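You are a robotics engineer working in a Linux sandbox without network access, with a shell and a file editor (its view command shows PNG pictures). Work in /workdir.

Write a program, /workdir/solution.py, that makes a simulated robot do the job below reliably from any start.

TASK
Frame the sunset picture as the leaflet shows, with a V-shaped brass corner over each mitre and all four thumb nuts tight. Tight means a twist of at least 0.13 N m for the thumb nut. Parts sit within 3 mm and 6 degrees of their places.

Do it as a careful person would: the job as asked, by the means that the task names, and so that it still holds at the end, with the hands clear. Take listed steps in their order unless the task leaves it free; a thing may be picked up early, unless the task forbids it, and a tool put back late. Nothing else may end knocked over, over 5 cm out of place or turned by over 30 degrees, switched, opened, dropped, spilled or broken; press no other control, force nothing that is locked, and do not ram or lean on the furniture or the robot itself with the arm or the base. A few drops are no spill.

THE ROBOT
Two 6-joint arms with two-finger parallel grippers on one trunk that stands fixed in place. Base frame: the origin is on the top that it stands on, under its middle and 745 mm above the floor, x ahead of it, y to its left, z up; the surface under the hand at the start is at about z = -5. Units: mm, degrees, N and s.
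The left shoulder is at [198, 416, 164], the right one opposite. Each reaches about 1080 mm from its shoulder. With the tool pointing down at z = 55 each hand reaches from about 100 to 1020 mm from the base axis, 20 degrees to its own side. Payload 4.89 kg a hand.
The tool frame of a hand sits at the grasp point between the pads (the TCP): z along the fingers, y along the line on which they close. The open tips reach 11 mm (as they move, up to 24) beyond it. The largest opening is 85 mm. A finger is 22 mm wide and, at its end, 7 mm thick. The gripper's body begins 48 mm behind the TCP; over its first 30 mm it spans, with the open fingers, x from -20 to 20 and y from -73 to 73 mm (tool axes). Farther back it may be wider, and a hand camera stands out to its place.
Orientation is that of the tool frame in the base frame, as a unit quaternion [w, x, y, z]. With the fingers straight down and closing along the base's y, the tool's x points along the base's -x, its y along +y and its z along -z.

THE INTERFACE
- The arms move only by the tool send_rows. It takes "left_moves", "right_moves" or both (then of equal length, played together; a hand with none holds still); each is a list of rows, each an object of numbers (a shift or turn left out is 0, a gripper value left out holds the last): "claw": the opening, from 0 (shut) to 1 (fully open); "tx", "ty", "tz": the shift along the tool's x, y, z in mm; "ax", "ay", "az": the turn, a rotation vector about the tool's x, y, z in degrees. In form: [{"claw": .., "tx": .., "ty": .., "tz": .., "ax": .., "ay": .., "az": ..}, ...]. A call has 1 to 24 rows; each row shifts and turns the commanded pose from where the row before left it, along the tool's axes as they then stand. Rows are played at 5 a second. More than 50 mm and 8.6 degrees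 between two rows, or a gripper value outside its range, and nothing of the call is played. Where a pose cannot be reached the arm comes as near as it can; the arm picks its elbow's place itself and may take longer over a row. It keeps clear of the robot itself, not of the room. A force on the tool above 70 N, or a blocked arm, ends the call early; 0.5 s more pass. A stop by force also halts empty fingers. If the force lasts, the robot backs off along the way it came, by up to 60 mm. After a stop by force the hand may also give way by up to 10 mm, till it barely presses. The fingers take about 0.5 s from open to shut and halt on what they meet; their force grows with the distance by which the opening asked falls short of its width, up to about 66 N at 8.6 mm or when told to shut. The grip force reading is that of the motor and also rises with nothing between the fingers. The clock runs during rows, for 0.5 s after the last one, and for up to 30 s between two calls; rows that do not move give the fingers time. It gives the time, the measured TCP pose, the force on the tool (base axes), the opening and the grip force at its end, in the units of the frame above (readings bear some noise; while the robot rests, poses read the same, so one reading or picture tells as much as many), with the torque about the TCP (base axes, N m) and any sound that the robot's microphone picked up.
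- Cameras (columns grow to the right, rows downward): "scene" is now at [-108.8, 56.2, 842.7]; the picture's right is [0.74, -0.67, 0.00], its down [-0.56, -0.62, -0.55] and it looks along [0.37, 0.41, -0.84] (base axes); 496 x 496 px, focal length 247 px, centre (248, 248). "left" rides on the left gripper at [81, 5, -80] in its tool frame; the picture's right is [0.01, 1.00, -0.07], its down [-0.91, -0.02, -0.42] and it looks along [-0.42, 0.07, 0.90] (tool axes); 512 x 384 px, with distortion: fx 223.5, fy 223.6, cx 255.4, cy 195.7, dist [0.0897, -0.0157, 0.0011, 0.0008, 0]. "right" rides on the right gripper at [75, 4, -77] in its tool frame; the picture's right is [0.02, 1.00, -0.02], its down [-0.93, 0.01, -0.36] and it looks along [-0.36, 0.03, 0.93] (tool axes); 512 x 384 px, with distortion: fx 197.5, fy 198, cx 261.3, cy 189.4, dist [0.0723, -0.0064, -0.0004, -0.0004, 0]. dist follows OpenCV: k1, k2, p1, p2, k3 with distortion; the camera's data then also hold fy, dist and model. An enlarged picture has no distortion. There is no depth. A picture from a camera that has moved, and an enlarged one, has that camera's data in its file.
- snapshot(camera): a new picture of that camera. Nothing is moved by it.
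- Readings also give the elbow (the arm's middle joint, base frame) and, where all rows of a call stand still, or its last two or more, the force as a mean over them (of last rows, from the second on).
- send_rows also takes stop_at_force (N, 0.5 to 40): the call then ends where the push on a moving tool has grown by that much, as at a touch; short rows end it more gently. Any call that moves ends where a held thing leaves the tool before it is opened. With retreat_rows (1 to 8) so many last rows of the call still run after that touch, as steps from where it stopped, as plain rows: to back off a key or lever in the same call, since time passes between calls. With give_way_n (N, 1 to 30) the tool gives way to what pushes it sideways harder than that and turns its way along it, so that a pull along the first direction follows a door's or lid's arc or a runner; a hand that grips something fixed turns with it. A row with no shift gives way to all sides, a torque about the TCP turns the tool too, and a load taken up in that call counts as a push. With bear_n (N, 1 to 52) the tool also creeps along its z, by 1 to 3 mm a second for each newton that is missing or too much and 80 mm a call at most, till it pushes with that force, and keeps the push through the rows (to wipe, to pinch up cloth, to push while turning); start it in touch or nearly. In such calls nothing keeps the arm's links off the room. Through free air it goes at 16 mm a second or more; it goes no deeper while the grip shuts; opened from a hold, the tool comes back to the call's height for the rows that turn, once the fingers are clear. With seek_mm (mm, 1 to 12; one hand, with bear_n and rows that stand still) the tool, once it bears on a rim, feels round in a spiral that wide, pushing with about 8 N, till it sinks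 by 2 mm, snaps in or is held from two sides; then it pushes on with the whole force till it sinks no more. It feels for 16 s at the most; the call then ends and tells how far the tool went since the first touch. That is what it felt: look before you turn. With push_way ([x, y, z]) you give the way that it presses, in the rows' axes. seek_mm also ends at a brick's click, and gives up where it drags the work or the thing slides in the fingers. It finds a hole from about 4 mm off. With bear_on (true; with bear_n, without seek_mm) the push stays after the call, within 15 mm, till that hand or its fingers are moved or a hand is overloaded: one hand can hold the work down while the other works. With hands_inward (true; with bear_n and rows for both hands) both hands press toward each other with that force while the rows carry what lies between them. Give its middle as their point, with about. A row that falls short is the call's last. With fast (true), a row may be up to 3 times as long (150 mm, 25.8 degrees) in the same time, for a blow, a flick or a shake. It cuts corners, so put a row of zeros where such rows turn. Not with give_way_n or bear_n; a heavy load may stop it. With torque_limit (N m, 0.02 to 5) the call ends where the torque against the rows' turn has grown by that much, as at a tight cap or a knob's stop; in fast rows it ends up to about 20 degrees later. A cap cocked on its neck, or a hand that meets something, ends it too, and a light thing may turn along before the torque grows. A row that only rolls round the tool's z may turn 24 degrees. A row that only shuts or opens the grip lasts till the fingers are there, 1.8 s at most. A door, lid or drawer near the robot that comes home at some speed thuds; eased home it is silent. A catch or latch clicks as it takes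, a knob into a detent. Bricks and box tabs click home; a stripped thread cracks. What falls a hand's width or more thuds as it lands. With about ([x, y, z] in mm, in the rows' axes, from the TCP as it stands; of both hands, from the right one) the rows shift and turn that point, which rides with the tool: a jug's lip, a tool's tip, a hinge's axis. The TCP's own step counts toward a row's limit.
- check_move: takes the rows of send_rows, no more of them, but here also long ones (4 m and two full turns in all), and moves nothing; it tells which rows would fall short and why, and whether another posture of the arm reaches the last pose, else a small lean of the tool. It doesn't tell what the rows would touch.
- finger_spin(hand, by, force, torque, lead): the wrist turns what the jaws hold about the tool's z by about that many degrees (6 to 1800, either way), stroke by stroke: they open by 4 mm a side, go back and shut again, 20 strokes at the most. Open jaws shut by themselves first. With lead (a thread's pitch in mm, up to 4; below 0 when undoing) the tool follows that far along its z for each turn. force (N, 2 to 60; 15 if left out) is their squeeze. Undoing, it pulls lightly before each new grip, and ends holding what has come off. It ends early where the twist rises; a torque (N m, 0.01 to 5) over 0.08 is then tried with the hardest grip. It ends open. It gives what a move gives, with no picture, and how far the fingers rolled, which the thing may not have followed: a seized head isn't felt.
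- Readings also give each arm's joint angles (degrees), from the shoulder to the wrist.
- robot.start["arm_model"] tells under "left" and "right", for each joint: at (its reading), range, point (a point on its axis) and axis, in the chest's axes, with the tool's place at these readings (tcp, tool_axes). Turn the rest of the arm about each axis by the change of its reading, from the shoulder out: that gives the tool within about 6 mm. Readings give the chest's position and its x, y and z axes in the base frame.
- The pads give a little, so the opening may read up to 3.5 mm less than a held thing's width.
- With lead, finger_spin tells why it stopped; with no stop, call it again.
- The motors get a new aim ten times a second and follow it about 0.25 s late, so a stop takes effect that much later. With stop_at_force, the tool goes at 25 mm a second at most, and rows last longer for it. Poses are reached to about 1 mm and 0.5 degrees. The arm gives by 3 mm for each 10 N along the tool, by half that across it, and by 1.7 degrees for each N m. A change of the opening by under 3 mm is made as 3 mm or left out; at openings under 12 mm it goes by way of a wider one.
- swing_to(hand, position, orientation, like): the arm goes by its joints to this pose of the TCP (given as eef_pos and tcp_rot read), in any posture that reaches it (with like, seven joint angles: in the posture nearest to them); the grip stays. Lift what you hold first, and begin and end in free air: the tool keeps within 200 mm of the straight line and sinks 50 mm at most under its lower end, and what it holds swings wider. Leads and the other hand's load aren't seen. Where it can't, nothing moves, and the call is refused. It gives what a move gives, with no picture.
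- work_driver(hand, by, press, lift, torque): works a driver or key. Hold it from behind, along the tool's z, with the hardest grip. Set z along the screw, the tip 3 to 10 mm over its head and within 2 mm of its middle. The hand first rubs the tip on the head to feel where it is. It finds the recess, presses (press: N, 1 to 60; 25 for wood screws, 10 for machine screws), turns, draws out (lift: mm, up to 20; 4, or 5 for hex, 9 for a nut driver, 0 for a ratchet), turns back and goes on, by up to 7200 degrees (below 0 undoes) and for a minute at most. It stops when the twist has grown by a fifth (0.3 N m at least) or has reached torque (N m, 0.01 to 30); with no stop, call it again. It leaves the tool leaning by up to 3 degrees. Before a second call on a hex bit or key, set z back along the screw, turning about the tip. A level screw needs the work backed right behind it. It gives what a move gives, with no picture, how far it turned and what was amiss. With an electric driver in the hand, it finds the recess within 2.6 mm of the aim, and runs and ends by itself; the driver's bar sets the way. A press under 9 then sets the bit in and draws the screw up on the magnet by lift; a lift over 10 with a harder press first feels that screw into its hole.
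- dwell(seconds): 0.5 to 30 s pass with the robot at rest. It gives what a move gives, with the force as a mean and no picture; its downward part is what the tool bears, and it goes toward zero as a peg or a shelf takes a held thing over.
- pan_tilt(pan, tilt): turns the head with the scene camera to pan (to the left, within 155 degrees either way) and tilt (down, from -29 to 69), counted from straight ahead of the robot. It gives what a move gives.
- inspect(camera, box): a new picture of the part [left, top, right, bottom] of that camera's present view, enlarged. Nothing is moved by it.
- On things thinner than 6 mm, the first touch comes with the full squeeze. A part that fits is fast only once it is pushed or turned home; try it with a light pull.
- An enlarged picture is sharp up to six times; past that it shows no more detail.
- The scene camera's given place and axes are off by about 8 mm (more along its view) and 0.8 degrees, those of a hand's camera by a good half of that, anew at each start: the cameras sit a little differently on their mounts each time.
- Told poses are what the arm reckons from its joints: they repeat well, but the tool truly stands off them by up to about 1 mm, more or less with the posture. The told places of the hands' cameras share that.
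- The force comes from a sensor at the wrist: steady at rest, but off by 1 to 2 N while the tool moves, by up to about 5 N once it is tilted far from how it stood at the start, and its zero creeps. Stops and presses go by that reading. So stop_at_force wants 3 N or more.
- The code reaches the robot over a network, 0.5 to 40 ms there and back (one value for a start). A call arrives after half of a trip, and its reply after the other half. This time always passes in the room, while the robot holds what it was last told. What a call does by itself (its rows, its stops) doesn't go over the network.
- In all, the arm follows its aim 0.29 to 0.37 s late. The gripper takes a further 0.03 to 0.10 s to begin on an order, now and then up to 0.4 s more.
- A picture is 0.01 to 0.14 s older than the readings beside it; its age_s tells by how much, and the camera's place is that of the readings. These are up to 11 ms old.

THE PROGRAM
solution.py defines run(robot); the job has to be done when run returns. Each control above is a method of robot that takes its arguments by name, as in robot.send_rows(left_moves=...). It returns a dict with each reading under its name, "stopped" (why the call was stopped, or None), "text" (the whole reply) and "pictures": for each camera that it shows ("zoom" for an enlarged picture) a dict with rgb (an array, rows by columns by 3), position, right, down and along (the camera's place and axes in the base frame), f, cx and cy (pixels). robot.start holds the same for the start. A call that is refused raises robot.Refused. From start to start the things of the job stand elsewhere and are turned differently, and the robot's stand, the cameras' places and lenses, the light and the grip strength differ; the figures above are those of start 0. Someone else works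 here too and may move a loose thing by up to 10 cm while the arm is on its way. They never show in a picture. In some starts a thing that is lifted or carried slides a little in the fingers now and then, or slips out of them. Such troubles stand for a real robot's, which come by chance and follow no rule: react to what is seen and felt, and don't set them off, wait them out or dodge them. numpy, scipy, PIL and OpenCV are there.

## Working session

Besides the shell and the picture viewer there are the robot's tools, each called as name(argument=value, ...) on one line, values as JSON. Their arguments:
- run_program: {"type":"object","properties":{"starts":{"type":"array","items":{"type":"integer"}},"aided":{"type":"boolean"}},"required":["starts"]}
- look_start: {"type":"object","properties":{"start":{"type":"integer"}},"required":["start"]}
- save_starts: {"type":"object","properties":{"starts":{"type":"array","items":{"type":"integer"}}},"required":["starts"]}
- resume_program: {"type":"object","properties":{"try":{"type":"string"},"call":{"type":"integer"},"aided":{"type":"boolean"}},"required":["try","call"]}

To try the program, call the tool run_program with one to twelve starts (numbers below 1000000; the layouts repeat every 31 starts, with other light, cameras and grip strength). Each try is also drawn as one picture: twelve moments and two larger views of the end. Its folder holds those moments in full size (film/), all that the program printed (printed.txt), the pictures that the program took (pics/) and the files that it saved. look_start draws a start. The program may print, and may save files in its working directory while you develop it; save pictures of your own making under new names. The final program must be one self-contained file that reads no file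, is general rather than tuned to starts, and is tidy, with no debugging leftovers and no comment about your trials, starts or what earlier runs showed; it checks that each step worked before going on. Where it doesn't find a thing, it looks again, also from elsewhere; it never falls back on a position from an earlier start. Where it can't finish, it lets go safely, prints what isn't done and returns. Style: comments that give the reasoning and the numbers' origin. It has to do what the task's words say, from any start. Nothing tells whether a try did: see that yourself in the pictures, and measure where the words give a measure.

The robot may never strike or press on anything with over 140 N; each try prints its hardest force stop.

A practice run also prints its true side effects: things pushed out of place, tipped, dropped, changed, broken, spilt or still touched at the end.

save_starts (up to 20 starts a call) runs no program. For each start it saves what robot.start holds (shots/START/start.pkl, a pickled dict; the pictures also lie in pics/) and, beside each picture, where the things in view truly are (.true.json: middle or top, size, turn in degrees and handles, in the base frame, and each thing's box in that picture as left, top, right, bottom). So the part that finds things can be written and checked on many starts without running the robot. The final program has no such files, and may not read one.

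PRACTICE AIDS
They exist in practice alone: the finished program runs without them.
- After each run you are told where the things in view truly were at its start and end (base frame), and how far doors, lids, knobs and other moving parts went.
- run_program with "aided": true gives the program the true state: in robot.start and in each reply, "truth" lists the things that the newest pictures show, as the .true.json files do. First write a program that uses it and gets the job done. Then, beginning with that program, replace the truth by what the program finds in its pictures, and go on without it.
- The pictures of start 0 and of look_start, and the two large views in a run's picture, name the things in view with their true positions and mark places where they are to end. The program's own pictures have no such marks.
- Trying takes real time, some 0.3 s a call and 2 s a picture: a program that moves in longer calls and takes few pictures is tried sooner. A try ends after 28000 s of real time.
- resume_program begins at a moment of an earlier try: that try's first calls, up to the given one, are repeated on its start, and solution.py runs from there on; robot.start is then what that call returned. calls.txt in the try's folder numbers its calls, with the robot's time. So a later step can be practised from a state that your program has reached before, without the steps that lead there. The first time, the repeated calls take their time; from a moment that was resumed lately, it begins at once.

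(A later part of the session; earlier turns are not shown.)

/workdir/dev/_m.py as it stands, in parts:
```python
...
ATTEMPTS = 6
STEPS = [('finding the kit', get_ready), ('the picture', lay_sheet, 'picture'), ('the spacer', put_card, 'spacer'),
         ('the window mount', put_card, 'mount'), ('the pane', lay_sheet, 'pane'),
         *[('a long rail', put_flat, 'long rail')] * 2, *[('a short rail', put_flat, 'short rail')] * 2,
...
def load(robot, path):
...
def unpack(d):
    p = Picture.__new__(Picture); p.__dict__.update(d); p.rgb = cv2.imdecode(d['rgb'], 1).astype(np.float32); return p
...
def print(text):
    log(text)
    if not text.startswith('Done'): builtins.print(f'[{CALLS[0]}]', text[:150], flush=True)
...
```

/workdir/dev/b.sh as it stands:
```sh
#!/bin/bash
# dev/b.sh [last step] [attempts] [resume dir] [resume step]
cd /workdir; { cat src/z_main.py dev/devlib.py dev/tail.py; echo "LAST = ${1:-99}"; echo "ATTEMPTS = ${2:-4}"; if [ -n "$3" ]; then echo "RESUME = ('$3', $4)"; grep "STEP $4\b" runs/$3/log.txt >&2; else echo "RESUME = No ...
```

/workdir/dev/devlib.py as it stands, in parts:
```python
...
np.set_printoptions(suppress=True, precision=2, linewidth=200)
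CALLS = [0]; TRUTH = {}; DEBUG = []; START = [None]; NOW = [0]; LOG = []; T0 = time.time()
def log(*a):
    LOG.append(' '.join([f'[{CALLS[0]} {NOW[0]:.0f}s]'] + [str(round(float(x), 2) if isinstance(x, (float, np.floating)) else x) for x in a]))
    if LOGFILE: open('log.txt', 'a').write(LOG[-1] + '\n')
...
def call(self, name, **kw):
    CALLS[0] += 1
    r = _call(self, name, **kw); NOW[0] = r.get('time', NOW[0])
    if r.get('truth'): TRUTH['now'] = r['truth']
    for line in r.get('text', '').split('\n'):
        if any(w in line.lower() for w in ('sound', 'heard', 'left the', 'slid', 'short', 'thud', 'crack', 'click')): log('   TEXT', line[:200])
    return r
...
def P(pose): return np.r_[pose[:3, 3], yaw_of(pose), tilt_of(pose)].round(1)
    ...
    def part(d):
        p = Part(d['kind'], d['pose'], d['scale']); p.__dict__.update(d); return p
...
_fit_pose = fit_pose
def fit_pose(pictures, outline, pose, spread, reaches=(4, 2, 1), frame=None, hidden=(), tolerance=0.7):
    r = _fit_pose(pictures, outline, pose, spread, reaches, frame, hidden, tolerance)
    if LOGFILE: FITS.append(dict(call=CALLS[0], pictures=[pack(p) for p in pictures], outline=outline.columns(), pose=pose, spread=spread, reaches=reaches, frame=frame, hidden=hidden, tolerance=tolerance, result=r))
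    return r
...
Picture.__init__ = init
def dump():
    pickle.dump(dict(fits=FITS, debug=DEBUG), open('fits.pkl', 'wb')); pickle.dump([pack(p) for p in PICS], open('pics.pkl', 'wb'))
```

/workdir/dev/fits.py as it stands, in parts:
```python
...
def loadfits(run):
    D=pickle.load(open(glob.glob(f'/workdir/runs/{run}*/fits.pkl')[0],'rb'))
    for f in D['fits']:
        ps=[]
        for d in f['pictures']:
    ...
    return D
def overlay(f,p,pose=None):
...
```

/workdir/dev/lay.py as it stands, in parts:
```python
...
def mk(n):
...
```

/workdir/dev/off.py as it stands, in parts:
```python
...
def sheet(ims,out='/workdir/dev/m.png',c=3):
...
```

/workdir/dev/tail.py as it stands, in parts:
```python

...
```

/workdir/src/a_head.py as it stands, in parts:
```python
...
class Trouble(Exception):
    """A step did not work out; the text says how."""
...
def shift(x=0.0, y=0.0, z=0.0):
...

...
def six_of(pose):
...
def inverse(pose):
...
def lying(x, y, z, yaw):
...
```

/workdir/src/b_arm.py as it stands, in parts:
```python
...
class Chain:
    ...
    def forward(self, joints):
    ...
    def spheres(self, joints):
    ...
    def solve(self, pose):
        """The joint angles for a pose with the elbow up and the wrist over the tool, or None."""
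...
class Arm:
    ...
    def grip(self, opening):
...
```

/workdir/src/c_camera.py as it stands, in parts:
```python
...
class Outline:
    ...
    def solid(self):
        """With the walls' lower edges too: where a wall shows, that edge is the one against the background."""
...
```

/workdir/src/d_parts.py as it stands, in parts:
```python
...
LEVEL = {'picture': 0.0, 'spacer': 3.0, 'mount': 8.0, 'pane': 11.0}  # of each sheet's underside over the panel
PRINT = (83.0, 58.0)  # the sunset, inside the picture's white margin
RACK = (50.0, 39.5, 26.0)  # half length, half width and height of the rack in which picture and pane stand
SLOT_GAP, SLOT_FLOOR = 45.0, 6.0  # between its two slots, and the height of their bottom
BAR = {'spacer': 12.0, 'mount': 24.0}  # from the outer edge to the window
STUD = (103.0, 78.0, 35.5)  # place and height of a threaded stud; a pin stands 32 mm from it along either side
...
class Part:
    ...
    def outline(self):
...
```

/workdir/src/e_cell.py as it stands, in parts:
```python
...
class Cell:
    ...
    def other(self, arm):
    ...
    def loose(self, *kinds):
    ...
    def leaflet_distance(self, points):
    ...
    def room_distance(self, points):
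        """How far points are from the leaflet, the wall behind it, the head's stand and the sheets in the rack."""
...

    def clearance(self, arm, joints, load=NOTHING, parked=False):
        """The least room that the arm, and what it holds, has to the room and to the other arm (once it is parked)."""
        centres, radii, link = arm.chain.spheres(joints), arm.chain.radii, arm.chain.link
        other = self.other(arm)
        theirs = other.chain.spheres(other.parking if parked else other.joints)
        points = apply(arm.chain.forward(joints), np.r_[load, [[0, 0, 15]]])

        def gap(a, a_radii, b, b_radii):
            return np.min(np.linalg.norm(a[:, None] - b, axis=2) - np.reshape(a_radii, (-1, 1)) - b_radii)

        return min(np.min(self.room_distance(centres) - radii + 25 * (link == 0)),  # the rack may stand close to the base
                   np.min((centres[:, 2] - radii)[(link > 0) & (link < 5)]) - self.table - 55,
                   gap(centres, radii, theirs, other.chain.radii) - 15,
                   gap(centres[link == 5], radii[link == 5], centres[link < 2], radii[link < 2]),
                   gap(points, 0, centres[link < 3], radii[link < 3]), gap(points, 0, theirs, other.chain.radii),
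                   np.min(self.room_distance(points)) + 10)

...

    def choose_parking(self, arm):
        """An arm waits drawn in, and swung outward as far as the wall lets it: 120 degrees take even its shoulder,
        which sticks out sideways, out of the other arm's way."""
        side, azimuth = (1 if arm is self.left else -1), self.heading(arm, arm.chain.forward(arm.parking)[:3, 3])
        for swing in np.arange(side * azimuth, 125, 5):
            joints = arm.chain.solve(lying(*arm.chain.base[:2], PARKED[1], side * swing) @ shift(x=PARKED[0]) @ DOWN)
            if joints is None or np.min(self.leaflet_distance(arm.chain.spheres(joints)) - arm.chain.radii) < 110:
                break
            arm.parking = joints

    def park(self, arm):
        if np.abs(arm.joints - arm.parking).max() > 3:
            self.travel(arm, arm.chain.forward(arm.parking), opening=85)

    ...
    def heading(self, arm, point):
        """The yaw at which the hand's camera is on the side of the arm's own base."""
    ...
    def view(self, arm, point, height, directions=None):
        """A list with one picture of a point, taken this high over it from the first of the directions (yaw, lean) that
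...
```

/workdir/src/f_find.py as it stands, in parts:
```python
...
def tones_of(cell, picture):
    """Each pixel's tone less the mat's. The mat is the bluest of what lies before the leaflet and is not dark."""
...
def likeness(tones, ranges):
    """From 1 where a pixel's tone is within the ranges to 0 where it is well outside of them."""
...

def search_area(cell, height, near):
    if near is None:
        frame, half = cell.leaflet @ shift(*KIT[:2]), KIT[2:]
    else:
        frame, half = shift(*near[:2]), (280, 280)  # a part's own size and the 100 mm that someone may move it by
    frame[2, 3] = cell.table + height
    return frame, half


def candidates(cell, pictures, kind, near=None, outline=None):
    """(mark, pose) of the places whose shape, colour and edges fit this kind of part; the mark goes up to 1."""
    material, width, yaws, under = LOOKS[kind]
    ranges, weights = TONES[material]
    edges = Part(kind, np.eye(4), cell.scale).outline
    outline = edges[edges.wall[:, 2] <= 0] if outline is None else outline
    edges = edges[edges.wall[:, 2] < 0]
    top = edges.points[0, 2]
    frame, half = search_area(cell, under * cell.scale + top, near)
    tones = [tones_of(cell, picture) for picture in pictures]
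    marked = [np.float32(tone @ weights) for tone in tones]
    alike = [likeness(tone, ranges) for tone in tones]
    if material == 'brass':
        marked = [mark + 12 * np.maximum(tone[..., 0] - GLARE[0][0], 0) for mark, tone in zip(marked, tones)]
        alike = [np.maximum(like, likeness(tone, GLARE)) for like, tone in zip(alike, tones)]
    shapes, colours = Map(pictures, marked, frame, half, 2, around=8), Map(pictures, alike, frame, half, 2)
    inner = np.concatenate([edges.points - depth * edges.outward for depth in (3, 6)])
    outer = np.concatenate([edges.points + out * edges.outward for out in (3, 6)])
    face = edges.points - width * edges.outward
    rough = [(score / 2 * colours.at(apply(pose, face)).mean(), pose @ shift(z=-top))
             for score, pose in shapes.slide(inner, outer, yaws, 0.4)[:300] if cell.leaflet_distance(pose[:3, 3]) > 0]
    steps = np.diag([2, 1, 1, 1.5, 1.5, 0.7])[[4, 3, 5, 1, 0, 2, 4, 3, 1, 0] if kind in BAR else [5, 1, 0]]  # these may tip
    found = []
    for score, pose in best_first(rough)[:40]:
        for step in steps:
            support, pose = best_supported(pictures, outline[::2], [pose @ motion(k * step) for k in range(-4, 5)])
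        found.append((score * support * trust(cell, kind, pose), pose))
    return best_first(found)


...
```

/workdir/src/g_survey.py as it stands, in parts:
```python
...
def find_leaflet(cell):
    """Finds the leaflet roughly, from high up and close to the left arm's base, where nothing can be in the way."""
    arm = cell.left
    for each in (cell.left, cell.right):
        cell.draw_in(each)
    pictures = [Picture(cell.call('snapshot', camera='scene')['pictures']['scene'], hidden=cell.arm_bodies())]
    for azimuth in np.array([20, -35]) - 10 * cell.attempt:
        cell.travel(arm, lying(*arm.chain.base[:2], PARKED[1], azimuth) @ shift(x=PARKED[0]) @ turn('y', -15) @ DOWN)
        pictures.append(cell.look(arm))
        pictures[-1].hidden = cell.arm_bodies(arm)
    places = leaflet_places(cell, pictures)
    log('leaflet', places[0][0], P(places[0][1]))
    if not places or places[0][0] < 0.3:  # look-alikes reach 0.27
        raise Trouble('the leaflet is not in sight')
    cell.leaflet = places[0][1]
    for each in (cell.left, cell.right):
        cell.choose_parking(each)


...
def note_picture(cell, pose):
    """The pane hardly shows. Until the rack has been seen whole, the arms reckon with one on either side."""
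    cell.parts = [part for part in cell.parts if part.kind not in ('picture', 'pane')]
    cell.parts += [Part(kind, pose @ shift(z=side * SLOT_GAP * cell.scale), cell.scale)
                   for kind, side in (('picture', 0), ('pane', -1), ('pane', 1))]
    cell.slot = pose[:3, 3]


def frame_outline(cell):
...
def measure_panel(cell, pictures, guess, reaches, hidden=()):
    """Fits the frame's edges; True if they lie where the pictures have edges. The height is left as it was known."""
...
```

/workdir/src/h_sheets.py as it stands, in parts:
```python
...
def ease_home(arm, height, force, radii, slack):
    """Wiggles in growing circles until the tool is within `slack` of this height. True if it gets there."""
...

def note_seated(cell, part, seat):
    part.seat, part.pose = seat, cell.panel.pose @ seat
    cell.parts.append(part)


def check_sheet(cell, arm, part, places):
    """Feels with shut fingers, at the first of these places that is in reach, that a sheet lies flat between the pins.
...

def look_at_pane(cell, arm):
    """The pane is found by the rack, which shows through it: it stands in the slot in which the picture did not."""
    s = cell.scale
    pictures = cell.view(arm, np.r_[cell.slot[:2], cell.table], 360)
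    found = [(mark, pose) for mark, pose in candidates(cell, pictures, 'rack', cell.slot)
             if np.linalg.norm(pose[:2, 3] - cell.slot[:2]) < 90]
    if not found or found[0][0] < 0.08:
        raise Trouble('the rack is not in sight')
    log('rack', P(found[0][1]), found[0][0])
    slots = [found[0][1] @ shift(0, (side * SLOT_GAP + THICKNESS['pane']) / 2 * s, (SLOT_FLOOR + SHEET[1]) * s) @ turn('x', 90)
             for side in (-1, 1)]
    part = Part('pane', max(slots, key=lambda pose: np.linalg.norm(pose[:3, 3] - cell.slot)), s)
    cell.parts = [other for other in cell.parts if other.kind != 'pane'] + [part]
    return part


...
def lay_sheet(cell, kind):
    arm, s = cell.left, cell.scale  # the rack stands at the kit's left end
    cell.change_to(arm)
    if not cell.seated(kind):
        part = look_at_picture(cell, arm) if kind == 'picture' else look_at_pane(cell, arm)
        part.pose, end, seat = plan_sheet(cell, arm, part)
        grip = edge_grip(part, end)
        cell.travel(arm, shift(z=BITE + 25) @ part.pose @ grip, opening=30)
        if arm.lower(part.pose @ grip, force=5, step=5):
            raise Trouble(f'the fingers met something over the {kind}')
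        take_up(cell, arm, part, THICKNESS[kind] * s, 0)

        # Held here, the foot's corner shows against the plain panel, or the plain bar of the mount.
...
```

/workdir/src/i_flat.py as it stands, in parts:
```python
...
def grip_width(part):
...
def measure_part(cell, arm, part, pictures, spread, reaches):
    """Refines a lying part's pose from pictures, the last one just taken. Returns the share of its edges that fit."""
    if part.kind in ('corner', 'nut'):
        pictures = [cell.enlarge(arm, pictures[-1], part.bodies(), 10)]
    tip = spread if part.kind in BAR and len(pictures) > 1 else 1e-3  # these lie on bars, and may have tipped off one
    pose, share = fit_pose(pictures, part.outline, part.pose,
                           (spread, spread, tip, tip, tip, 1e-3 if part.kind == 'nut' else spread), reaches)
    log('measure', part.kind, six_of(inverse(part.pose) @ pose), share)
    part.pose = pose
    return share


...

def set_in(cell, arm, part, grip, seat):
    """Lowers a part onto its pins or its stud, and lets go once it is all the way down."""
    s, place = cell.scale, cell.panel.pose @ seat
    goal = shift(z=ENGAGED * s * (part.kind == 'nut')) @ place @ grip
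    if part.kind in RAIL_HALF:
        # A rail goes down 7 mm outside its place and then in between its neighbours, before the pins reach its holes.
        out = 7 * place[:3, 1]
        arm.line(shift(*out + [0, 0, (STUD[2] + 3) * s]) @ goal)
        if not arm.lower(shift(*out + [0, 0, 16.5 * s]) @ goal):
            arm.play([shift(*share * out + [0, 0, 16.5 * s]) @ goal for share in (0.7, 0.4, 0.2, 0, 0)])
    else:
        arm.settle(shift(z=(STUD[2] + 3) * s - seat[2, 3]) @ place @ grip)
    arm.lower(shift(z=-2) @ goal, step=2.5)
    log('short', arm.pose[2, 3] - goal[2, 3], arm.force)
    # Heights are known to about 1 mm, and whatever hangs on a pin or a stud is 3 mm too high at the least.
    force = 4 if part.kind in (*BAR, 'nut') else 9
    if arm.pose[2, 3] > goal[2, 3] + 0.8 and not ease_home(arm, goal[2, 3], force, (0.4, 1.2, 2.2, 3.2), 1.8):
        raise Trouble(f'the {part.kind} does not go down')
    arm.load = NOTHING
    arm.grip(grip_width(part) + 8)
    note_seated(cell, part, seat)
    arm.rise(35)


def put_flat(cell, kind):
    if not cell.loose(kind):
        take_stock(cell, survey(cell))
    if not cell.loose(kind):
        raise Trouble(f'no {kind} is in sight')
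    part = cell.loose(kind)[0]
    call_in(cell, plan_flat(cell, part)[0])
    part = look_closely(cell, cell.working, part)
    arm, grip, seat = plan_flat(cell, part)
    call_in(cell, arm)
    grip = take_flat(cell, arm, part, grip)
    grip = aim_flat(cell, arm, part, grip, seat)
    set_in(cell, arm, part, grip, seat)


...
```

```bash
cd /workdir
dev/b.sh 99 2; cat dev/off.py dev/fits.py dev/lay.py; python3 - <<'EOF'
import json, glob, numpy as np
for n in range(0, 34):
    T = {}
    for f in glob.glob(f'/workdir/shots/{n}/pics/*.true.json'):
        d = json.load(open(f)); d = d if isinstance(d, list) else d.get('things', d)
        for t in d: T[(t['name'], tuple(t['centre']))] = t
    T = list(T.values())
    p = [t for t in T if 'panel' in t['name']]
    if not p: continue
    z = p[0]['foot_top_z'][0]
    print(n, round(p[0]['size'][0]/238, 2), [t['foot_top_z'][0] - z for t in T if 'corner' in t['name']], [t['foot_top_z'][0] - z for t in T if 'spacer' in t['name'] or 'mount' in t['name']], end=' | ')
print([t for t in T if 'nut' in t['name']][0])
EOF
```

```text
2064 solution.py
# offline helpers: from dev.off import *
import sys,os,pickle,glob,json
exec(''.join(open(f).read() for f in sorted(glob.glob('/workdir/src/[a-y]_*.py'))))
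exec(open('/workdir/dev/devlib.py').read())
from PIL import Image,ImageDraw
def draw(picture,outline=None,points=None,k=1,col=(255,0,255)):
    im=np.clip(picture.rgb,0,255).astype(np.uint8).copy()
    if k!=1: im=cv2.resize(im,None,fx=k,fy=k,interpolation=cv2.INTER_CUBIC)
    for pts,c in ((outline.points if outline is not None else None,col),(points,(0,255,0))):
        if pts is None: continue
        px,d=picture.project(np.asarray(pts,float))
        for p in px[d>5]: cv2.circle(im,tuple(np.round(((p+.5)*k-.5)*8).astype(int)),4,c,-1,cv2.LINE_AA,3)
    return im
def sheet(ims,out='/workdir/dev/m.png',c=3):
    h=max(i.shape[0] for i in ims);w=max(i.shape[1] for i in ims);r=(len(ims)+c-1)//c
    M=np.zeros((h*r,w*min(c,len(ims)),3),np.uint8)
    for k,i in enumerate(ims): M[k//c*h:k//c*h+i.shape[0],k%c*w:k%c*w+i.shape[1]]=i if i.ndim==3 else i[...,None]
    Image.fromarray(M).save(out)
def rectify(picture,frame,xr,yr,step=0.5):
    xs,ys=np.meshgrid(np.arange(*xr,step),np.arange(*yr,step)[::-1])
    px,d=picture.project(apply(frame,np.stack([xs,ys,0*xs],-1)))
    im=picture.colours(px); im[(px<0).any(-1)|(px>picture.size-1).any(-1)]=0
    return np.clip(im,0,255).astype(np.uint8)
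# python3 dev/fits.py run [indices|all] [cols]
import sys
exec(open('/workdir/dev/off.py').read())
def loadfits(run):
    D=pickle.load(open(glob.glob(f'/workdir/runs/{run}*/fits.pkl')[0],'rb'))
    for f in D['fits']:
        ps=[]
        for d in f['pictures']:
            p=Picture.__new__(Picture); p.__dict__.update(d); p.rgb=p.rgb.astype(np.float32); ps.append(p)
        f['pictures']=ps; f['outline']=Outline(*f['outline'])
    return D
def overlay(f,p,pose=None):
    o=f['outline'].moved(f['result'][0] if pose is None else pose); mask=p.open_view(f['hidden'])
    seen,found,px,nrm=find_edges(p,o,f['reaches'][-1],mask)
    at,d=p.project(o.points); miss=np.abs(np.sum((at-px)*nrm,1)*d/p.focal[0])
    good=found&(miss<0.7)
    im=draw(p,o[seen&~good],o.points[good],col=(255,0,0)); im[mask==0]=im[mask==0]*0.7+np.array([0,0,60])
    cv2.putText(im,f"{f['call']} {f['result'][1]:.2f}",(3,14),0,.5,(255,0,255)); return im
if __name__=='__main__':
    D=loadfits(sys.argv[1]); calls=[int(c) for c in sys.argv[2].split(',')] if len(sys.argv)>2 and sys.argv[2]!='all' else None
    sheet([overlay(f,p) for f in D['fits'] if calls is None or f['call'] in calls for p in f['pictures']],c=int(sys.argv[3]) if len(sys.argv)>3 else 3)
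exec(open('/workdir/dev/off.py').read())
def things_of(n):
    things=[]; src=[]
    for m in (n,n+31):
        for f in glob.glob(f'/workdir/shots/{m}/pics/*.true.json'):
            tr=json.load(open(f)); src.append(tr if isinstance(tr,list) else tr.get('things',tr))
    for f in glob.glob(f'/workdir/runs/026_start{n+62}/data.pkl')+glob.glob(f'/workdir/runs/024_start{n}/data.pkl'): src.append(pickle.load(open(f,'rb'))['things'])
    for tr in src:
        for t in tr:
            if not any(u['name']==t['name'] and np.linalg.norm(np.subtract(u['centre'],t['centre'])[:2])<25 for u in things): things.append(t)
    return things
def mk(n):
    class R: start=pickle.load(open(f'/workdir/shots/{n}/start.pkl','rb'))
    cell=Cell(R); cell.things=things_of(n)
    from_truth(cell,cell.things); cell.table=cell.panel.pose[2,3]-13*cell.scale; cell.carry=CARRY
    if cell.leaflet is None: cell.leaflet=leaflet_places(cell,[Picture(R.start['pictures']['scene'],hidden=cell.arm_bodies())])[0][1]
    cell.leaflet_half=220
    for a in (cell.left,cell.right):
        a.parking=a.chain.solve(lying(*a.chain.base[:2],PARKED[1],cell.heading(a,a.pose[:3,3]))@shift(x=PARKED[0])@DOWN)
        cell.choose_parking(a)
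    return cell
0 1.05 [13.0, 13.0, 13.0, 13.0] [0.0, 12.0] | 1 0.95 [12.0, 12.0, 12.0, 12.0] [0.0, 11.0] | 2 1.04 [11.0, 11.0, 11.0, 11.0] [11.0, 11.0] | 3 0.97 [13.0, 13.0, 13.0, 13.0, 0.0] [0.0, 12.0] | 4 0.95 [11.0, 11.0, 11.0] [0.0, 12.0] | 5 1.04 [12.0, 12.0, 12.0, 12.0] [13.0, 13.0] | 6 0.93 [12.0, 12.0, 12.0, 12.0] [12.0] | 7 1.01 [13.0, 13.0, 13.0, 13.0] [12.0, 12.0] | 8 1.0 [12.0, 12.0, 12.0, 12.0] [12.0, 12.0] | 9 0.96 [12.0, 12.0, 12.0, 12.0] [11.0, 11.0] | 10 0.95 [11.0, 11.0, 11.0, 11.0, 0.0] [12.0, 12.0] | 11 1.0 [12.0, 12.0, 12.0, 12.0] [0.0, 11.0] | 12 1.03 [12.0, 12.0, 12.0, 12.0] [12.0, 0.0] | 13 0.99 [13.0, 13.0, 13.0, 13.0] [11.0, 11.0] | 14 1.05 [12.0, 12.0, 12.0, 12.0] [12.0, 12.0] | 15 0.94 [11.0, 11.0, 11.0, 11.0] [0.0, 12.0] | 16 0.94 [11.0, 11.0, 11.0] [11.0, 11.0, 0.0] | 17 0.94 [11.0, 11.0, 11.0, 11.0] [0.0, 12.0] | 18 1.08 [12.0, 12.0, 12.0] [13.0, 13.0] | 19 1.03 [11.0, 11.0, 11.0, 11.0] [0.0, 11.0] | 20 1.0 [12.0, 12.0, 12.0, 12.0] [11.0, 11.0] | 21 1.02 [11.0, 11.0, 11.0, 11.0] [0.0, 0.0, 0.0] | 22 1.04 [12.0, 12.0, 12.0, 12.0] [0.0, 12.0] | 23 0.97 [11.0, 11.0, 11.0, 0.0] [0.0, 11.0] | 24 1.08 [13.0, 13.0, 13.0, 13.0, 0.0] [0.0, 11.0] | 25 1.01 [12.0, 12.0] [12.0, 12.0] | 26 0.97 [11.0, 11.0, 11.0, 11.0] [12.0, 0.0] | 27 1.08 [12.0, 12.0, 12.0, 12.0] [12.0, 12.0] | 28 0.97 [13.0, 13.0, 13.0, 13.0] [12.0, 0.0] | 29 0.98 [11.0, 11.0, 11.0] [11.0, 11.0] | 30 0.99 [12.0, 12.0, 12.0] [12.0, 12.0] | 31 1.05 [13.0, 13.0, 13.0, 13.0] [0.0, 12.0] | 32 0.95 [12.0, 12.0, 12.0] [0.0, 11.0] | 33 1.04 [11.0, 11.0, 11.0, 11.0] [11.0, 11.0] | {'name': 'thumb nut', 'centre': [387.0, -68.0, 6.0], 'size': [20.0, 20.0, 14.0], 'yaw': 70.0, 'tilt': 0, 'foot_top_z': [-1.0, 13.0]}
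```

```bash
cd /workdir && python3 - <<'EOF'
import re
s = open('dev/fits.py').read()
a = s.index("        ps=[]"); b = s.index("        f['pictures']=ps;")
s = s[:a] + "        f['pictures']=[unpack(d) for d in f['pictures']];" + s[b+len("        f['pictures']=ps;"):]
open('dev/fits.py', 'w').write(s)
EOF
grep -h -o '"name": "[^"]*corner[^"]*"' shots/*/pics/*.true.json | sort | uniq -c
cat > /tmp/a.py <<'EOF'
__name__ = 'x'
exec(open('/workdir/dev/fits.py').read())
D = loadfits('028_start64')
for f in D['fits']:
    if f['call'] in (298, 302, 325, 329, 350, 354, 376, 380):
        sp = list(f['spread']); sp[2] = 1.0
        r = _fit_pose(f['pictures'], f['outline'], f['pose'], sp, f['reaches'])
        print(f['call'], P(f['result'][0]), P(r[0]), round(r[1], 2))
    if f['call'] in (314, 341, 366, 392):
        sp = list(f['spread']); sp[2] = 1.0; sp[0] = 1.0
        r = _fit_pose(f['pictures'], f['outline'], f['pose'], sp, f['reaches'], f['frame'])
        print('   in hand', f['call'], six_of(inverse(f['frame']) @ r[0] @ inverse(f['pose']) @ f['frame']), round(r[1], 2))
sheet([overlay(f, p) for f in D['fits'] if f['call'] in (566, 380, 392, 168) for p in f['pictures']])
EOF
python3 /tmp/a.py
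```

```text
    381 "name": "brass corner"
     12 "name": "corner rest"
298 [ 388.3 -315.    11.8  -88.1    0. ] [ 388.4 -315.    10.7  -88.1    0. ] 1.0
302 [ 388.9 -315.2   11.8  -88.     0. ] [ 388.9 -314.7   10.8  -87.9    0. ] 0.99
   in hand 314 [-0.56 -0.24  1.01 -0.01  0.03  0.02] 0.72
325 [ 236.3 -258.6   11.8  -92.1    0. ] [ 236.4 -258.7   10.6  -92.1    0. ] 1.0
329 [ 237.  -258.2   11.8  -92.1    0. ] [ 236.3 -258.1   10.3  -92.     0. ] 0.95
   in hand 341 [-0.89 -0.29  1.27 -0.    0.05 -0.06] 0.99
350 [ 279.  -244.9   11.8   67.4    0. ] [ 279.  -244.9   10.7   67.4    0. ] 1.0
354 [ 278.1 -244.9   11.8   67.7    0. ] [ 278.6 -245.1   10.9   67.6    0. ] 1.0
   in hand 366 [-0.12 -0.18  0.57  0.03  0.12  0.  ] 0.73
376 [ 136.7 -197.2   11.8   76.     0. ] [ 136.7 -197.2   10.7   76.     0. ] 1.0
380 [ 136.9 -196.7   11.8   75.8    0. ] [ 136.8 -197.2   10.8   75.7    0. ] 0.91
   in hand 392 [-0.39 -0.53  1.44 -0.04  0.12  0.14] 0.77
```

View /workdir/dev/m.png

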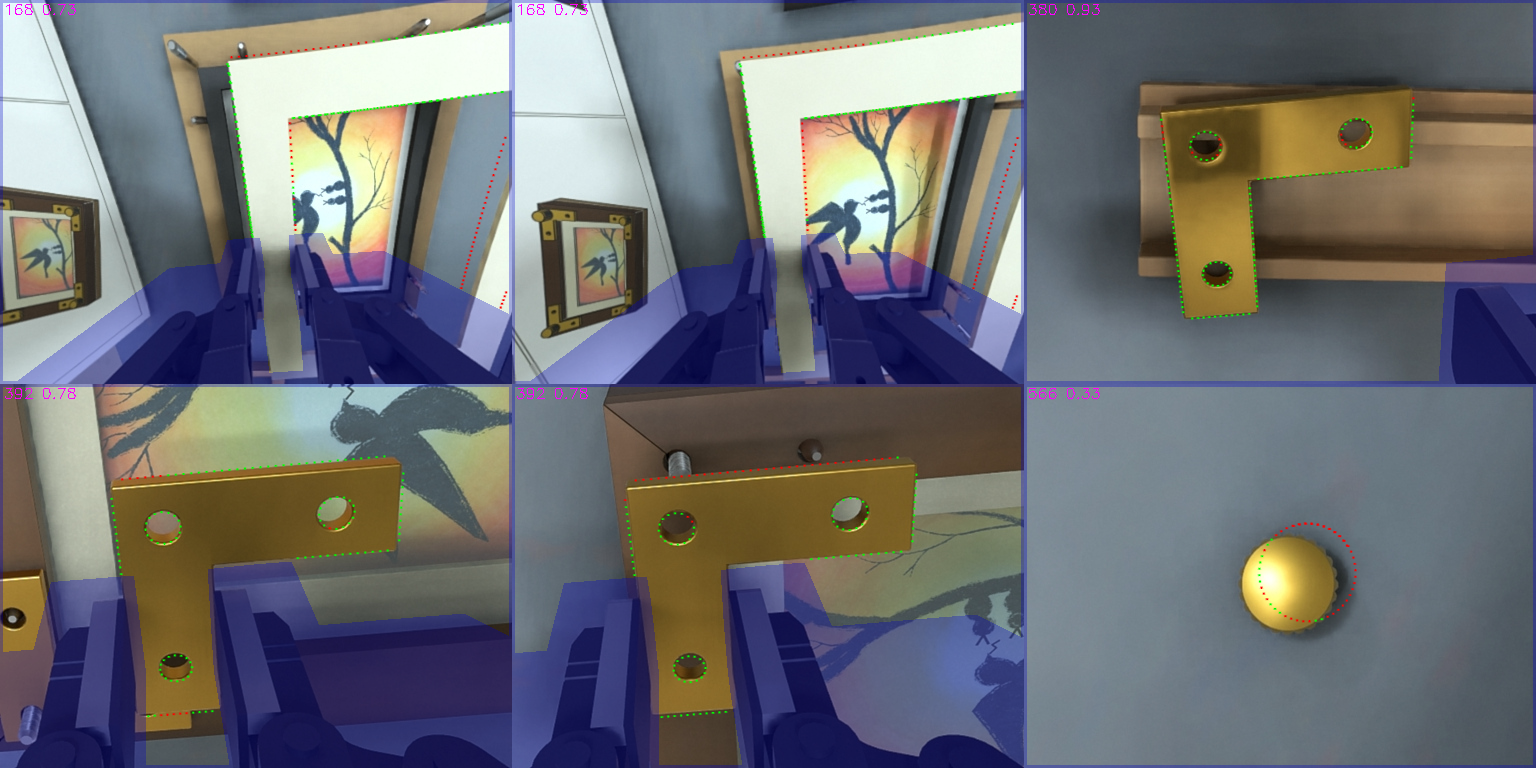

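```bash
cd /workdir && cat > /tmp/a.py <<'EOF'
__name__ = 'x'
exec(open('/workdir/dev/fits.py').read())
D = loadfits('028_start64')
ims = []
for f in D['fits']:
    if f['call'] == 168:
        ims.append(overlay(f, f['pictures'][1], f['pose']))
        for sp, re in (((1, .5, 1, 1, .5, .3), (2.5,1.5,1)), ((1, .5, 1, 1, .5, .3), (5, 2.5,1.5,1)), ((1, .5, 1, 1, 2, .3), (5, 2.5,1.5,1))):
            r = _fit_pose(f['pictures'], f['outline'], f['pose'], sp, re, f['frame'])
            print('   in hand', f['call'], six_of(inverse(f['frame']) @ r[0] @ inverse(f['pose']) @ f['frame']), round(r[1], 2))
        ims.append(overlay(f, f['pictures'][1], r[0]))
    if f['call'] in (158, 86): ims.append(overlay(f, f['pictures'][0]))
    if f['call'] in (566, 402): ims.append(overlay(f, f['pictures'][0], f['pose']))
sheet(ims)
EOF
python3 /tmp/a.py; dev/pp.py 028_start64 t mount 150 180
```

```text
   in hand 168 [ 0.55 -0.32  2.5   0.34 -0.91 -0.25] 0.85
   in hand 168 [ 0.47 -0.31  2.55 -3.05 -0.42 -0.22] 0.88
   in hand 168 [ 0.75 -0.52 -0.09 -1.2  -3.05 -0.07] 0.93
165 [((349, 195, 71), 89, 0)]
168 [((374, 184, 71), 89, 0)]
179 [((375, 185, 23), 89, 0)]
```

View /workdir/dev/m.png

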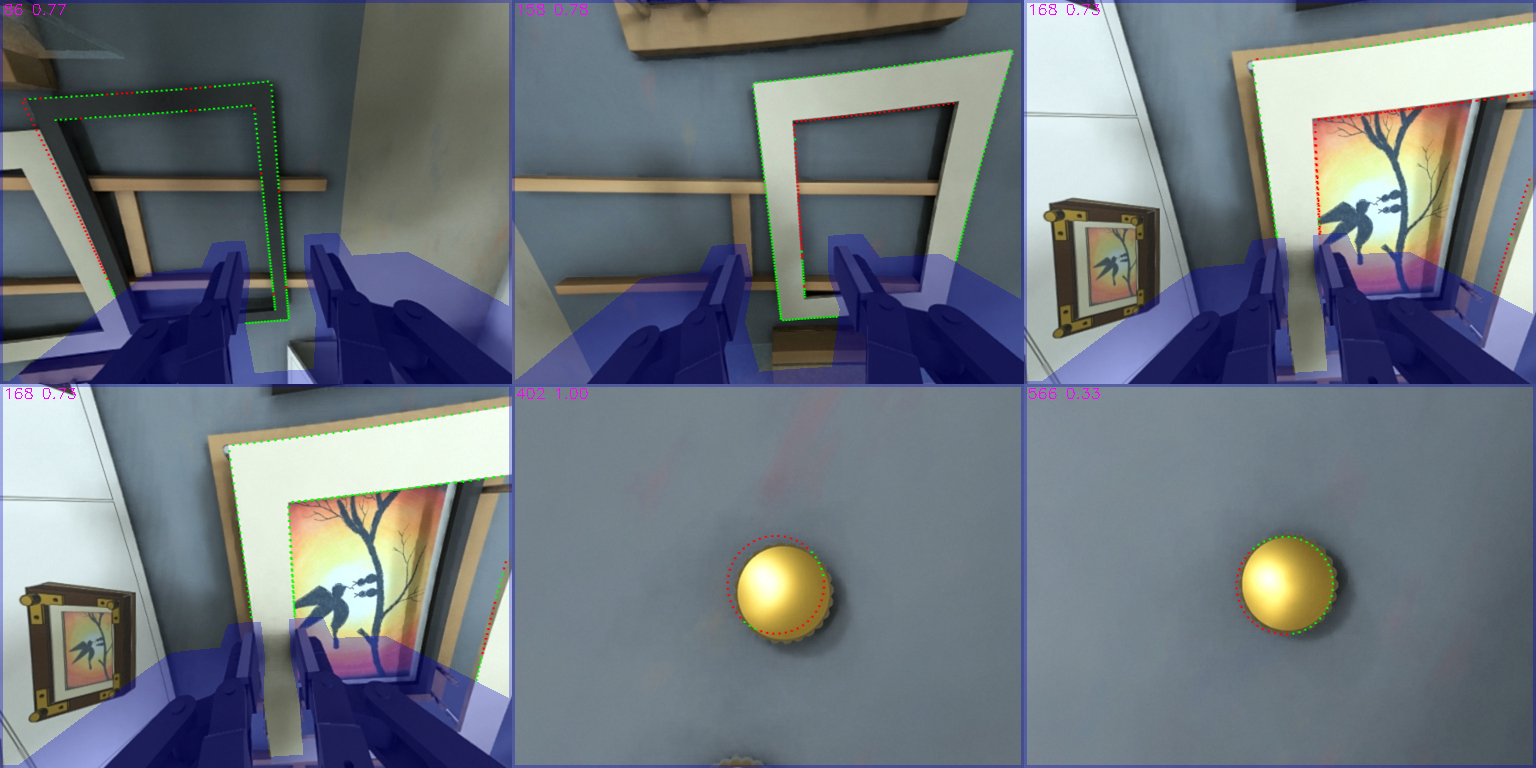

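```bash
cd /workdir && grep -v "   seen" runs/028_start67/log.txt | head -20 | cut -c1-200; cat > /tmp/a.py <<'EOF'
exec(open('/workdir/dev/off.py').read())
cell = load(None, '/workdir/runs/028_start67/state_2.pkl'); arm = cell.left
goal = arm.chain.forward(arm.parking)
print(arm.joints, arm.parking, cell.clearance(arm, arm.joints), cell.clearance(arm, arm.parking))
for p in cell.loose('pane'): print(P(p.pose))
path = cell.way(arm, goal, 300, False, 340)
for j in path[::2]:
    d = cell.room_distance(arm.chain.spheres(j)) - arm.chain.radii
    print(j.round(), round(cell.clearance(arm, j)), arm.chain.link[d.argmin()], d.argmin(), arm.chain.spheres(j)[d.argmin()].round())
print(arm.chain.points)
EOF
python3 /tmp/a.py
```

```text
[0 0s] STEP 0 finding the kit
[9 9s] leaflet 0.51 [515.  40.  -5.   0.   0.]
[25 41s] leaflet [493.4  41.7  -5.    2.    0. ] 220.15 0.9
[52 76s] calibration left 9 [-4.62  1.54 -5.31  0.23 -0.22  0.24 -0.93 -2.59  0.55  0.62  1.04 -0.02] 0.94
[52 76s] Done: finding the kit.
[52 76s] STEP 1 the picture
[58 96s] picture [294.5 528.5  80.   -0.8  90. ] 0.61
[58 96s] printed -26.48
[58 96s] plans [12, 18, 12, 30]
[61 106s] grip picture 3.2 3.12
[66 119s] panel [-0.34  0.15  0.31  0.03] 0.96
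[67 119s] peaks [58.25] [71.21] 1.7 71.21
[70 126s] foot short 0.5
[77 140s] touch picture 0.11
[78 141s] Done: the picture.
[78 141s] STEP 2 the spacer
[78 141s] plan spacer left lean 0 [10.92]
[84 148s] measure spacer [ 0.81 -0.56  0.54  0.36  2.72  0.07] 0.71
[84 148s] plan spacer right lean 0 [8.49]
[84 148s] Trouble with the spacer: the left arm finds no clear way to [-115.  700.  430.].
[ 28.4  -1.5 135.  133.4  90.2 -61.1] [-146.05  -23.85   96.13   72.29   90.    -23.95] 61.17918995168287 -3.3721052679327315
[295.2 575.3  80.   -0.8  90. ]
[293.9 481.7  80.   -0.8  90. ]
[ 28.  -1. 135. 133.  90. -61.] 61 0 0 [ 60. 420.  64.]
[ 28.  -9. 129. 120.  90. -61.] 61 0 0 [ 60. 420.  64.]
[ 28. -14. 121. 108.  90. -61.] 61 0 0 [ 60. 420.  64.]
[ 28. -16. 112.  97.  90. -61.] 61 0 0 [ 60. 420.  64.]
[ 22. -16. 107.  91.  90. -60.] 61 0 0 [ 60. 420.  64.]
[ 10. -17. 106.  89.  90. -57.] 61 0 0 [ 60. 420.  64.]
[ -3. -17. 105.  88.  90. -54.] 61 0 0 [ 60. 420.  64.]
[-15. -18. 105.  87.  90. -52.] 61 0 0 [ 60. 420.  64.]
[-27. -18. 104.  85.  90. -49.] 61 0 0 [ 60. 420.  64.]
[-40. -19. 103.  84.  90. -46.] 61 0 0 [ 60. 420.  64.]
[-52. -19. 102.  83.  90. -43.] 61 0 4 [102. 388. 164.]
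[-65. -20. 101.  81.  90. -41.] 52 0 5 [155. 375. 164.]
[-77. -20. 100.  80.  90. -38.] 24 0 5 [163. 396. 164.]
[-89. -20.  99.  79.  90. -35.] -5 0 6 [218. 418. 164.]
[-102.  -21.   98.   78.   90.  -33.] -35 0 6 [215. 452. 164.]
[-114.  -21.   98.   76.   90.  -30.] -59 0 6 [204. 485. 164.]
[-127.  -22.   97.   75.   90.  -27.] -39 0 6 [187. 514. 164.]
[-139.  -22.   96.   74.   90.  -25.] -10 0 6 [164. 539. 164.]
[-146.  -24.   96.   72.   90.  -24.] -3 0 6 [149. 551. 164.]
[[ 60.21 419.97 164.  ]
 [ 53.94 282.07 164.  ]
 [ 61.21 412.97 589.  ]
 [449.3  395.38 536.5 ]
 [443.53 268.58 536.5 ]
 [543.53 263.93 436.6 ]]
```

```bash
cd /workdir && cat > dev/ed.py <<'EOF'
import glob
def sub(old, new, count=1):
    hits = [(f, open(f).read()) for f in sorted(glob.glob('/workdir/src/*.py') + ['/workdir/dev/devlib.py', '/workdir/dev/tail.py'])]
    hits = [(f, s) for f, s in hits if old in s]
    n = sum(s.count(old) for f, s in hits)
    assert n == count, (n, old[:80])
    for f, s in hits: open(f, 'w').write(s.replace(old, new))
def block(first, until, new):
    """replace from `first` up to (not including) `until`"""
    hits = [(f, open(f).read()) for f in sorted(glob.glob('/workdir/src/*.py'))]
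    hits = [(f, s) for f, s in hits if first in s]
    assert len(hits) == 1 and hits[0][1].count(first) == 1, first
    f, s = hits[0]; a = s.index(first); b = s.index(until, a + 1) if until else len(s)
    open(f, 'w').write(s[:a] + new + s[b:])
EOF
python3 - <<'EOF'
import sys; sys.path.insert(0, '/workdir/dev')
from ed import *
sub("'mount': 24.0}", "'mount': 23.0}")
sub("PRINT = (83.0, 58.0)  # the sunset, inside the picture's white margin\n", "")
block("    def choose_parking(self, arm):", "    def park(self, arm):", '''    def choose_parking(self):
        """An arm waits drawn in, and swung outward as far as the wall and the sheets in the rack let it: 120 degrees
        take even its shoulder, which sticks out sideways, out of the other arm's way."""
        for arm, side in ((self.left, 1), (self.right, -1)):
            def is_free(joints):
                centres, radii = arm.chain.spheres(joints), arm.chain.radii
                return np.min(self.leaflet_distance(centres) - radii) > 110 and self.room_clearance(arm, joints) > 20

            sweep = [arm.chain.solve(lying(*arm.chain.base[:2], PARKED[1], side * swing) @ shift(x=PARKED[0]) @ DOWN)
                     for swing in range(-20, 125, 5)]
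            for arm.parking in itertools.takewhile(is_free, itertools.dropwhile(lambda joints: not is_free(joints), sweep)):
                pass

''')
sub('''    def clearance(self, arm, joints, load=NOTHING, parked=False):''', '''    def room_clearance(self, arm, joints):
        """The rack may stand close to the base, which turns on the spot and so needs no margin."""
        return np.min(self.room_distance(arm.chain.spheres(joints)) - arm.chain.radii + 25 * (arm.chain.link == 0))

    def clearance(self, arm, joints, load=NOTHING, parked=False):''')
sub('''        return min(np.min(self.room_distance(centres) - radii + 25 * (link == 0)),  # the rack may stand close to the base
''', '''        return min(self.room_clearance(arm, joints),
''')
sub('''    for each in (cell.left, cell.right):
        cell.choose_parking(each)
''', '''    cell.choose_parking()
''')
sub('''    cell.slot = pose[:3, 3]
''', '''    cell.slot = pose[:3, 3]
    cell.choose_parking()
''')
sub('''    cell.parts = [other for other in cell.parts if other.kind != 'pane'] + [part]
''', '''    cell.parts = [other for other in cell.parts if other.kind != 'pane'] + [part]
    cell.choose_parking()
''')
sub('''        note_seated(cell, part, seat)
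    check_sheet(''', '''        note_seated(cell, part, seat)
        cell.choose_parking()
    check_sheet(''')
sub("def look_at_pane(cell, arm):", "def look_at_pane(cell):")
sub("    s = cell.scale\n    pictures = cell.view(arm, np.r_[cell.slot[:2], cell.table], 360)", "    s = cell.scale\n    pictures = cell.view(cell.left, np.r_[cell.slot[:2], cell.table], 360)")
sub("else look_at_pane(cell, arm)", "else look_at_pane(cell)")
sub('''('the picture', lay_sheet, 'picture'), ('the spacer', put_card, 'spacer'),
         ('the window mount',''', '''('the picture', lay_sheet, 'picture'), ('finding the pane', look_at_pane),
         ('the spacer', put_card, 'spacer'), ('the window mount',''')
sub('''    tip = spread if part.kind in BAR and len(pictures) > 1 else 1e-3  # these lie on bars, and may have tipped off one
    pose, share = fit_pose(pictures, part.outline, part.pose,
                           (spread, spread, tip, tip, tip, 1e-3 if part.kind == 'nut' else spread), reaches)''',
'''    if part.kind == 'nut':  # the gleams and shades on its dome are stronger than its edge, so only the material counts
        pictures[0].rgb = np.dstack([100 * brassiness(tones_of(cell, pictures[0]))] * 3)
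    tip = spread if part.kind in BAR and len(pictures) > 1 else 1e-3  # these lie on bars, and may have tipped off one
    height = spread / 4 if part.kind == 'corner' else tip  # their rest is 11 to 13 mm high
    pose, share = fit_pose(pictures, part.outline, part.pose,
                           (spread, spread, height, tip, tip, 1e-3 if part.kind == 'nut' else spread), reaches)''')
sub('''def search_area(''', '''def brassiness(tones):
    return np.maximum(likeness(tones, TONES['brass'][0]), likeness(tones, GLARE))


def search_area(''')
sub("        alike = [np.maximum(like, likeness(tone, GLARE)) for like, tone in zip(alike, tones)]", "        alike = [brassiness(tone) for tone in tones]")
sub('''    # Heights are known to about 1 mm, and whatever hangs on a pin or a stud is 3 mm too high at the least.
    force = 4 if part.kind in (*BAR, 'nut') else 9
    if arm.pose[2, 3] > goal[2, 3] + 0.8 and not ease_home(arm, goal[2, 3], force, (0.4, 1.2, 2.2, 3.2), 1.8):
        raise Trouble(f'the {part.kind} does not go down')
    arm.load = NOTHING
    arm.grip(grip_width(part) + 8)
''', '''    # Heights are known to about 1 mm, and whatever hangs on a pin or a stud is 3 mm too high at the least. With spacer and
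    # mount, the finger tips touch down up to 2 mm before the part does.
    force, home = 4 if part.kind in (*BAR, 'nut') else 9, goal[2, 3] + 2 * (part.kind in BAR)
    if arm.pose[2, 3] > home + 0.8 and not ease_home(arm, home, force, (0.4, 1.2, 2.2, 3.2), 1.8):
        raise Trouble(f'the {part.kind} does not go down')
    arm.load = NOTHING
    arm.grip(grip_width(part) + 24)  # a part may cling to a pad: at this width the pins strip it off
''')
sub('''def put_flat(cell, kind):''', '''def check_seat(cell, arm, part):
    """Sees from above that a rail or a corner has stayed on its seat."""
    pictures = cell.view(arm, cell.panel.pose[:3, 3], 230)
    if not measure_panel(cell, pictures, cell.panel.pose, (6, 3, 1.5)):
        log('no panel')
    pose, share = fit_pose(pictures, part.outline.solid(), part.pose, (1, 1, 1e-3, 1e-3, 1e-3, 1), (3, 2), tolerance=1.2)
    log('seat', part.kind, six_of(inverse(part.pose) @ pose)[[0, 1, 5]], share)


def put_flat(cell, kind):''')
sub('''    set_in(cell, arm, part, grip, seat)


def put_card''', '''    set_in(cell, arm, part, grip, seat)
    if kind in (*RAIL_HALF, 'corner'):
        check_seat(cell, arm, part)


def put_card''')
sub("    if r.get('truth'): TRUTH['now'] = r['truth']\n", """    if r.get('truth'): TRUTH['now'] = r['truth']
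    TRACE.append(dict(call=CALLS[0], name=name, args=kw, **{k: v for k, v in r.items() if k != 'pictures'}))
""")
sub("CALLS = [0]; TRUTH", "TRACE = []; CALLS = [0]; TRUTH")
sub("def dump():\n", "def dump():\n    pickle.dump(TRACE, open('trace.pkl', 'wb'))\n")
EOF
sed -i 's/^        cell.choose_parking(a)$/    cell.choose_parking()/' dev/lay.py
cat > /tmp/a.py <<'EOF'
__name__ = 'x'
exec(open('/workdir/dev/fits.py').read())
D = loadfits('028_start64'); cell = load(None, '/workdir/runs/028_start64/state_14.pkl'); ims = []
for f in D['fits']:
    if f['call'] in (402, 406, 484, 488, 566, 573, 577, 665, 669):
        p = f['pictures'][0]; p.rgb = np.dstack([100 * brassiness(tones_of(cell, p))] * 3)
        r = _fit_pose(f['pictures'], f['outline'], f['pose'], f['spread'], f['reaches'])
        print(f['call'], P(f['result'][0]), P(r[0]), round(r[1], 2)); f['result'] = r
        ims.append(overlay(f, p)[::2, ::2])
sheet(ims, c=5)
EOF
python3 /tmp/a.py; cat > /tmp/b.py <<'EOF'
exec(open('/workdir/dev/lay.py').read())
for n in range(31):
    c = mk(n); print(n, [round(c.heading(a, a.chain.forward(a.parking)[:3, 3])) for a in (c.left, c.right)], end='; ')
EOF
python3 /tmp/b.py
```

```text
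402 [386.9 -69.1  -0.7   2.8   0. ] [386.8 -69.1  -0.7   2.8   0. ] 1.0
406 [387.6 -69.2  -0.7   2.8   0. ] [388.  -69.3  -0.7   2.8   0. ] 0.94
484 [ 399.  -110.8   -0.7    2.8    0. ] [ 399.3 -111.    -0.7    2.8    0. ] 1.0
488 [ 400.3 -111.2   -0.7    2.8    0. ] [ 400.5 -111.3   -0.7    2.8    0. ] 0.78
566 [212.6 120.8  -0.7   1.4   0. ] [209.9 117.2  -0.7   1.4   0. ] 1.0
573 [503.6 -73.3  -0.7   2.8   0. ] [503.4 -73.4  -0.7   2.8   0. ] 1.0
577 [504.2 -73.5  -0.7   2.8   0. ] [504.3 -73.5  -0.7   2.8   0. ] 0.73
665 [209.8 117.3  -0.7   2.8   0. ] [209.7 117.1  -0.7   2.8   0. ] 1.0
669 [210.8 117.1  -0.7   2.8   0. ] [210.9 117.   -0.7   2.8   0. ] 0.71
0 [120, -120]; 1 [40, -120]; 2 [120, -120]; 3 [80, -120]; 4 [65, -120]; 5 [70, -120]; 6 [120, -120]; 7 [120, -120]; 8 [120, -120]; 9 [75, -120]; 10 [30, -120]; 11 [120, -120]; 12 [120, 55]; 13 [120, -120]; 14 [45, -120]; 15 [120, -120]; 16 [120, -120]; 17 [90, -120]; 18 [55, -120]; 19 [70, -120]; 20 [120, -120]; 21 [120, -120]; 22 [40, -120]; 23 [120, -120]; 24 [120, -120]; 25 [25, -120]; 26 [120, -120]; 27 [120, -120]; 28 [120, -120]; 29 [60, -120]; 30 [30, -120]; 
```

View /workdir/dev/m.png

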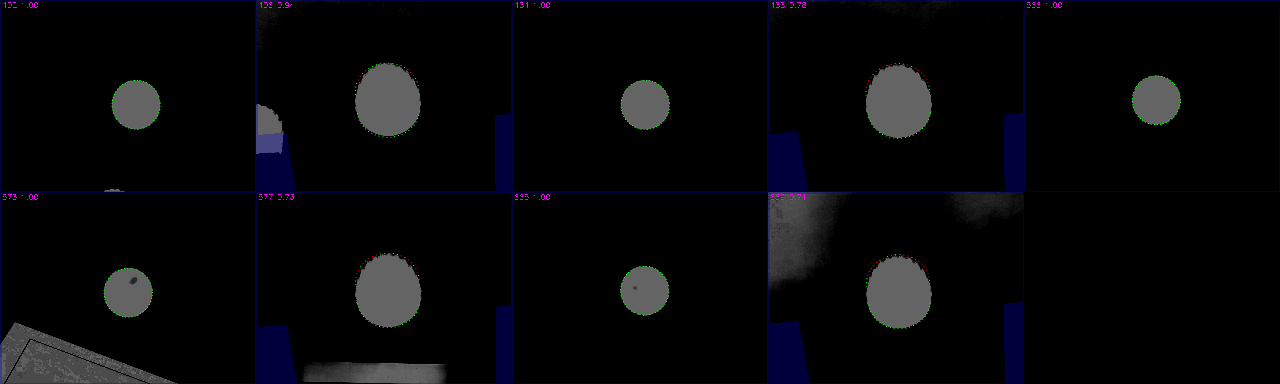

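```bash
cd /workdir && cat > /tmp/a.py <<'EOF'
__name__ = 'x'
exec(open('/workdir/dev/fits.py').read())
D = loadfits('028_start64'); cell = load(None, '/workdir/runs/028_start64/state_14.pkl'); ims = []
F = {f['call']: f for f in D['fits']}
for a, b in ((402, 406), (573, 577)):
    f = F[b]; ims.append(overlay(f, f['pictures'][0], F[a]['result'][0]))
f = F[418]; ims.append(overlay(f, f['pictures'][1]))
sheet([cv2.resize(i[70:320, 130:380], None, fx=2, fy=2, interpolation=cv2.INTER_CUBIC) for i in ims])
EOF
python3 /tmp/a.py
```

```text
(no output)
```

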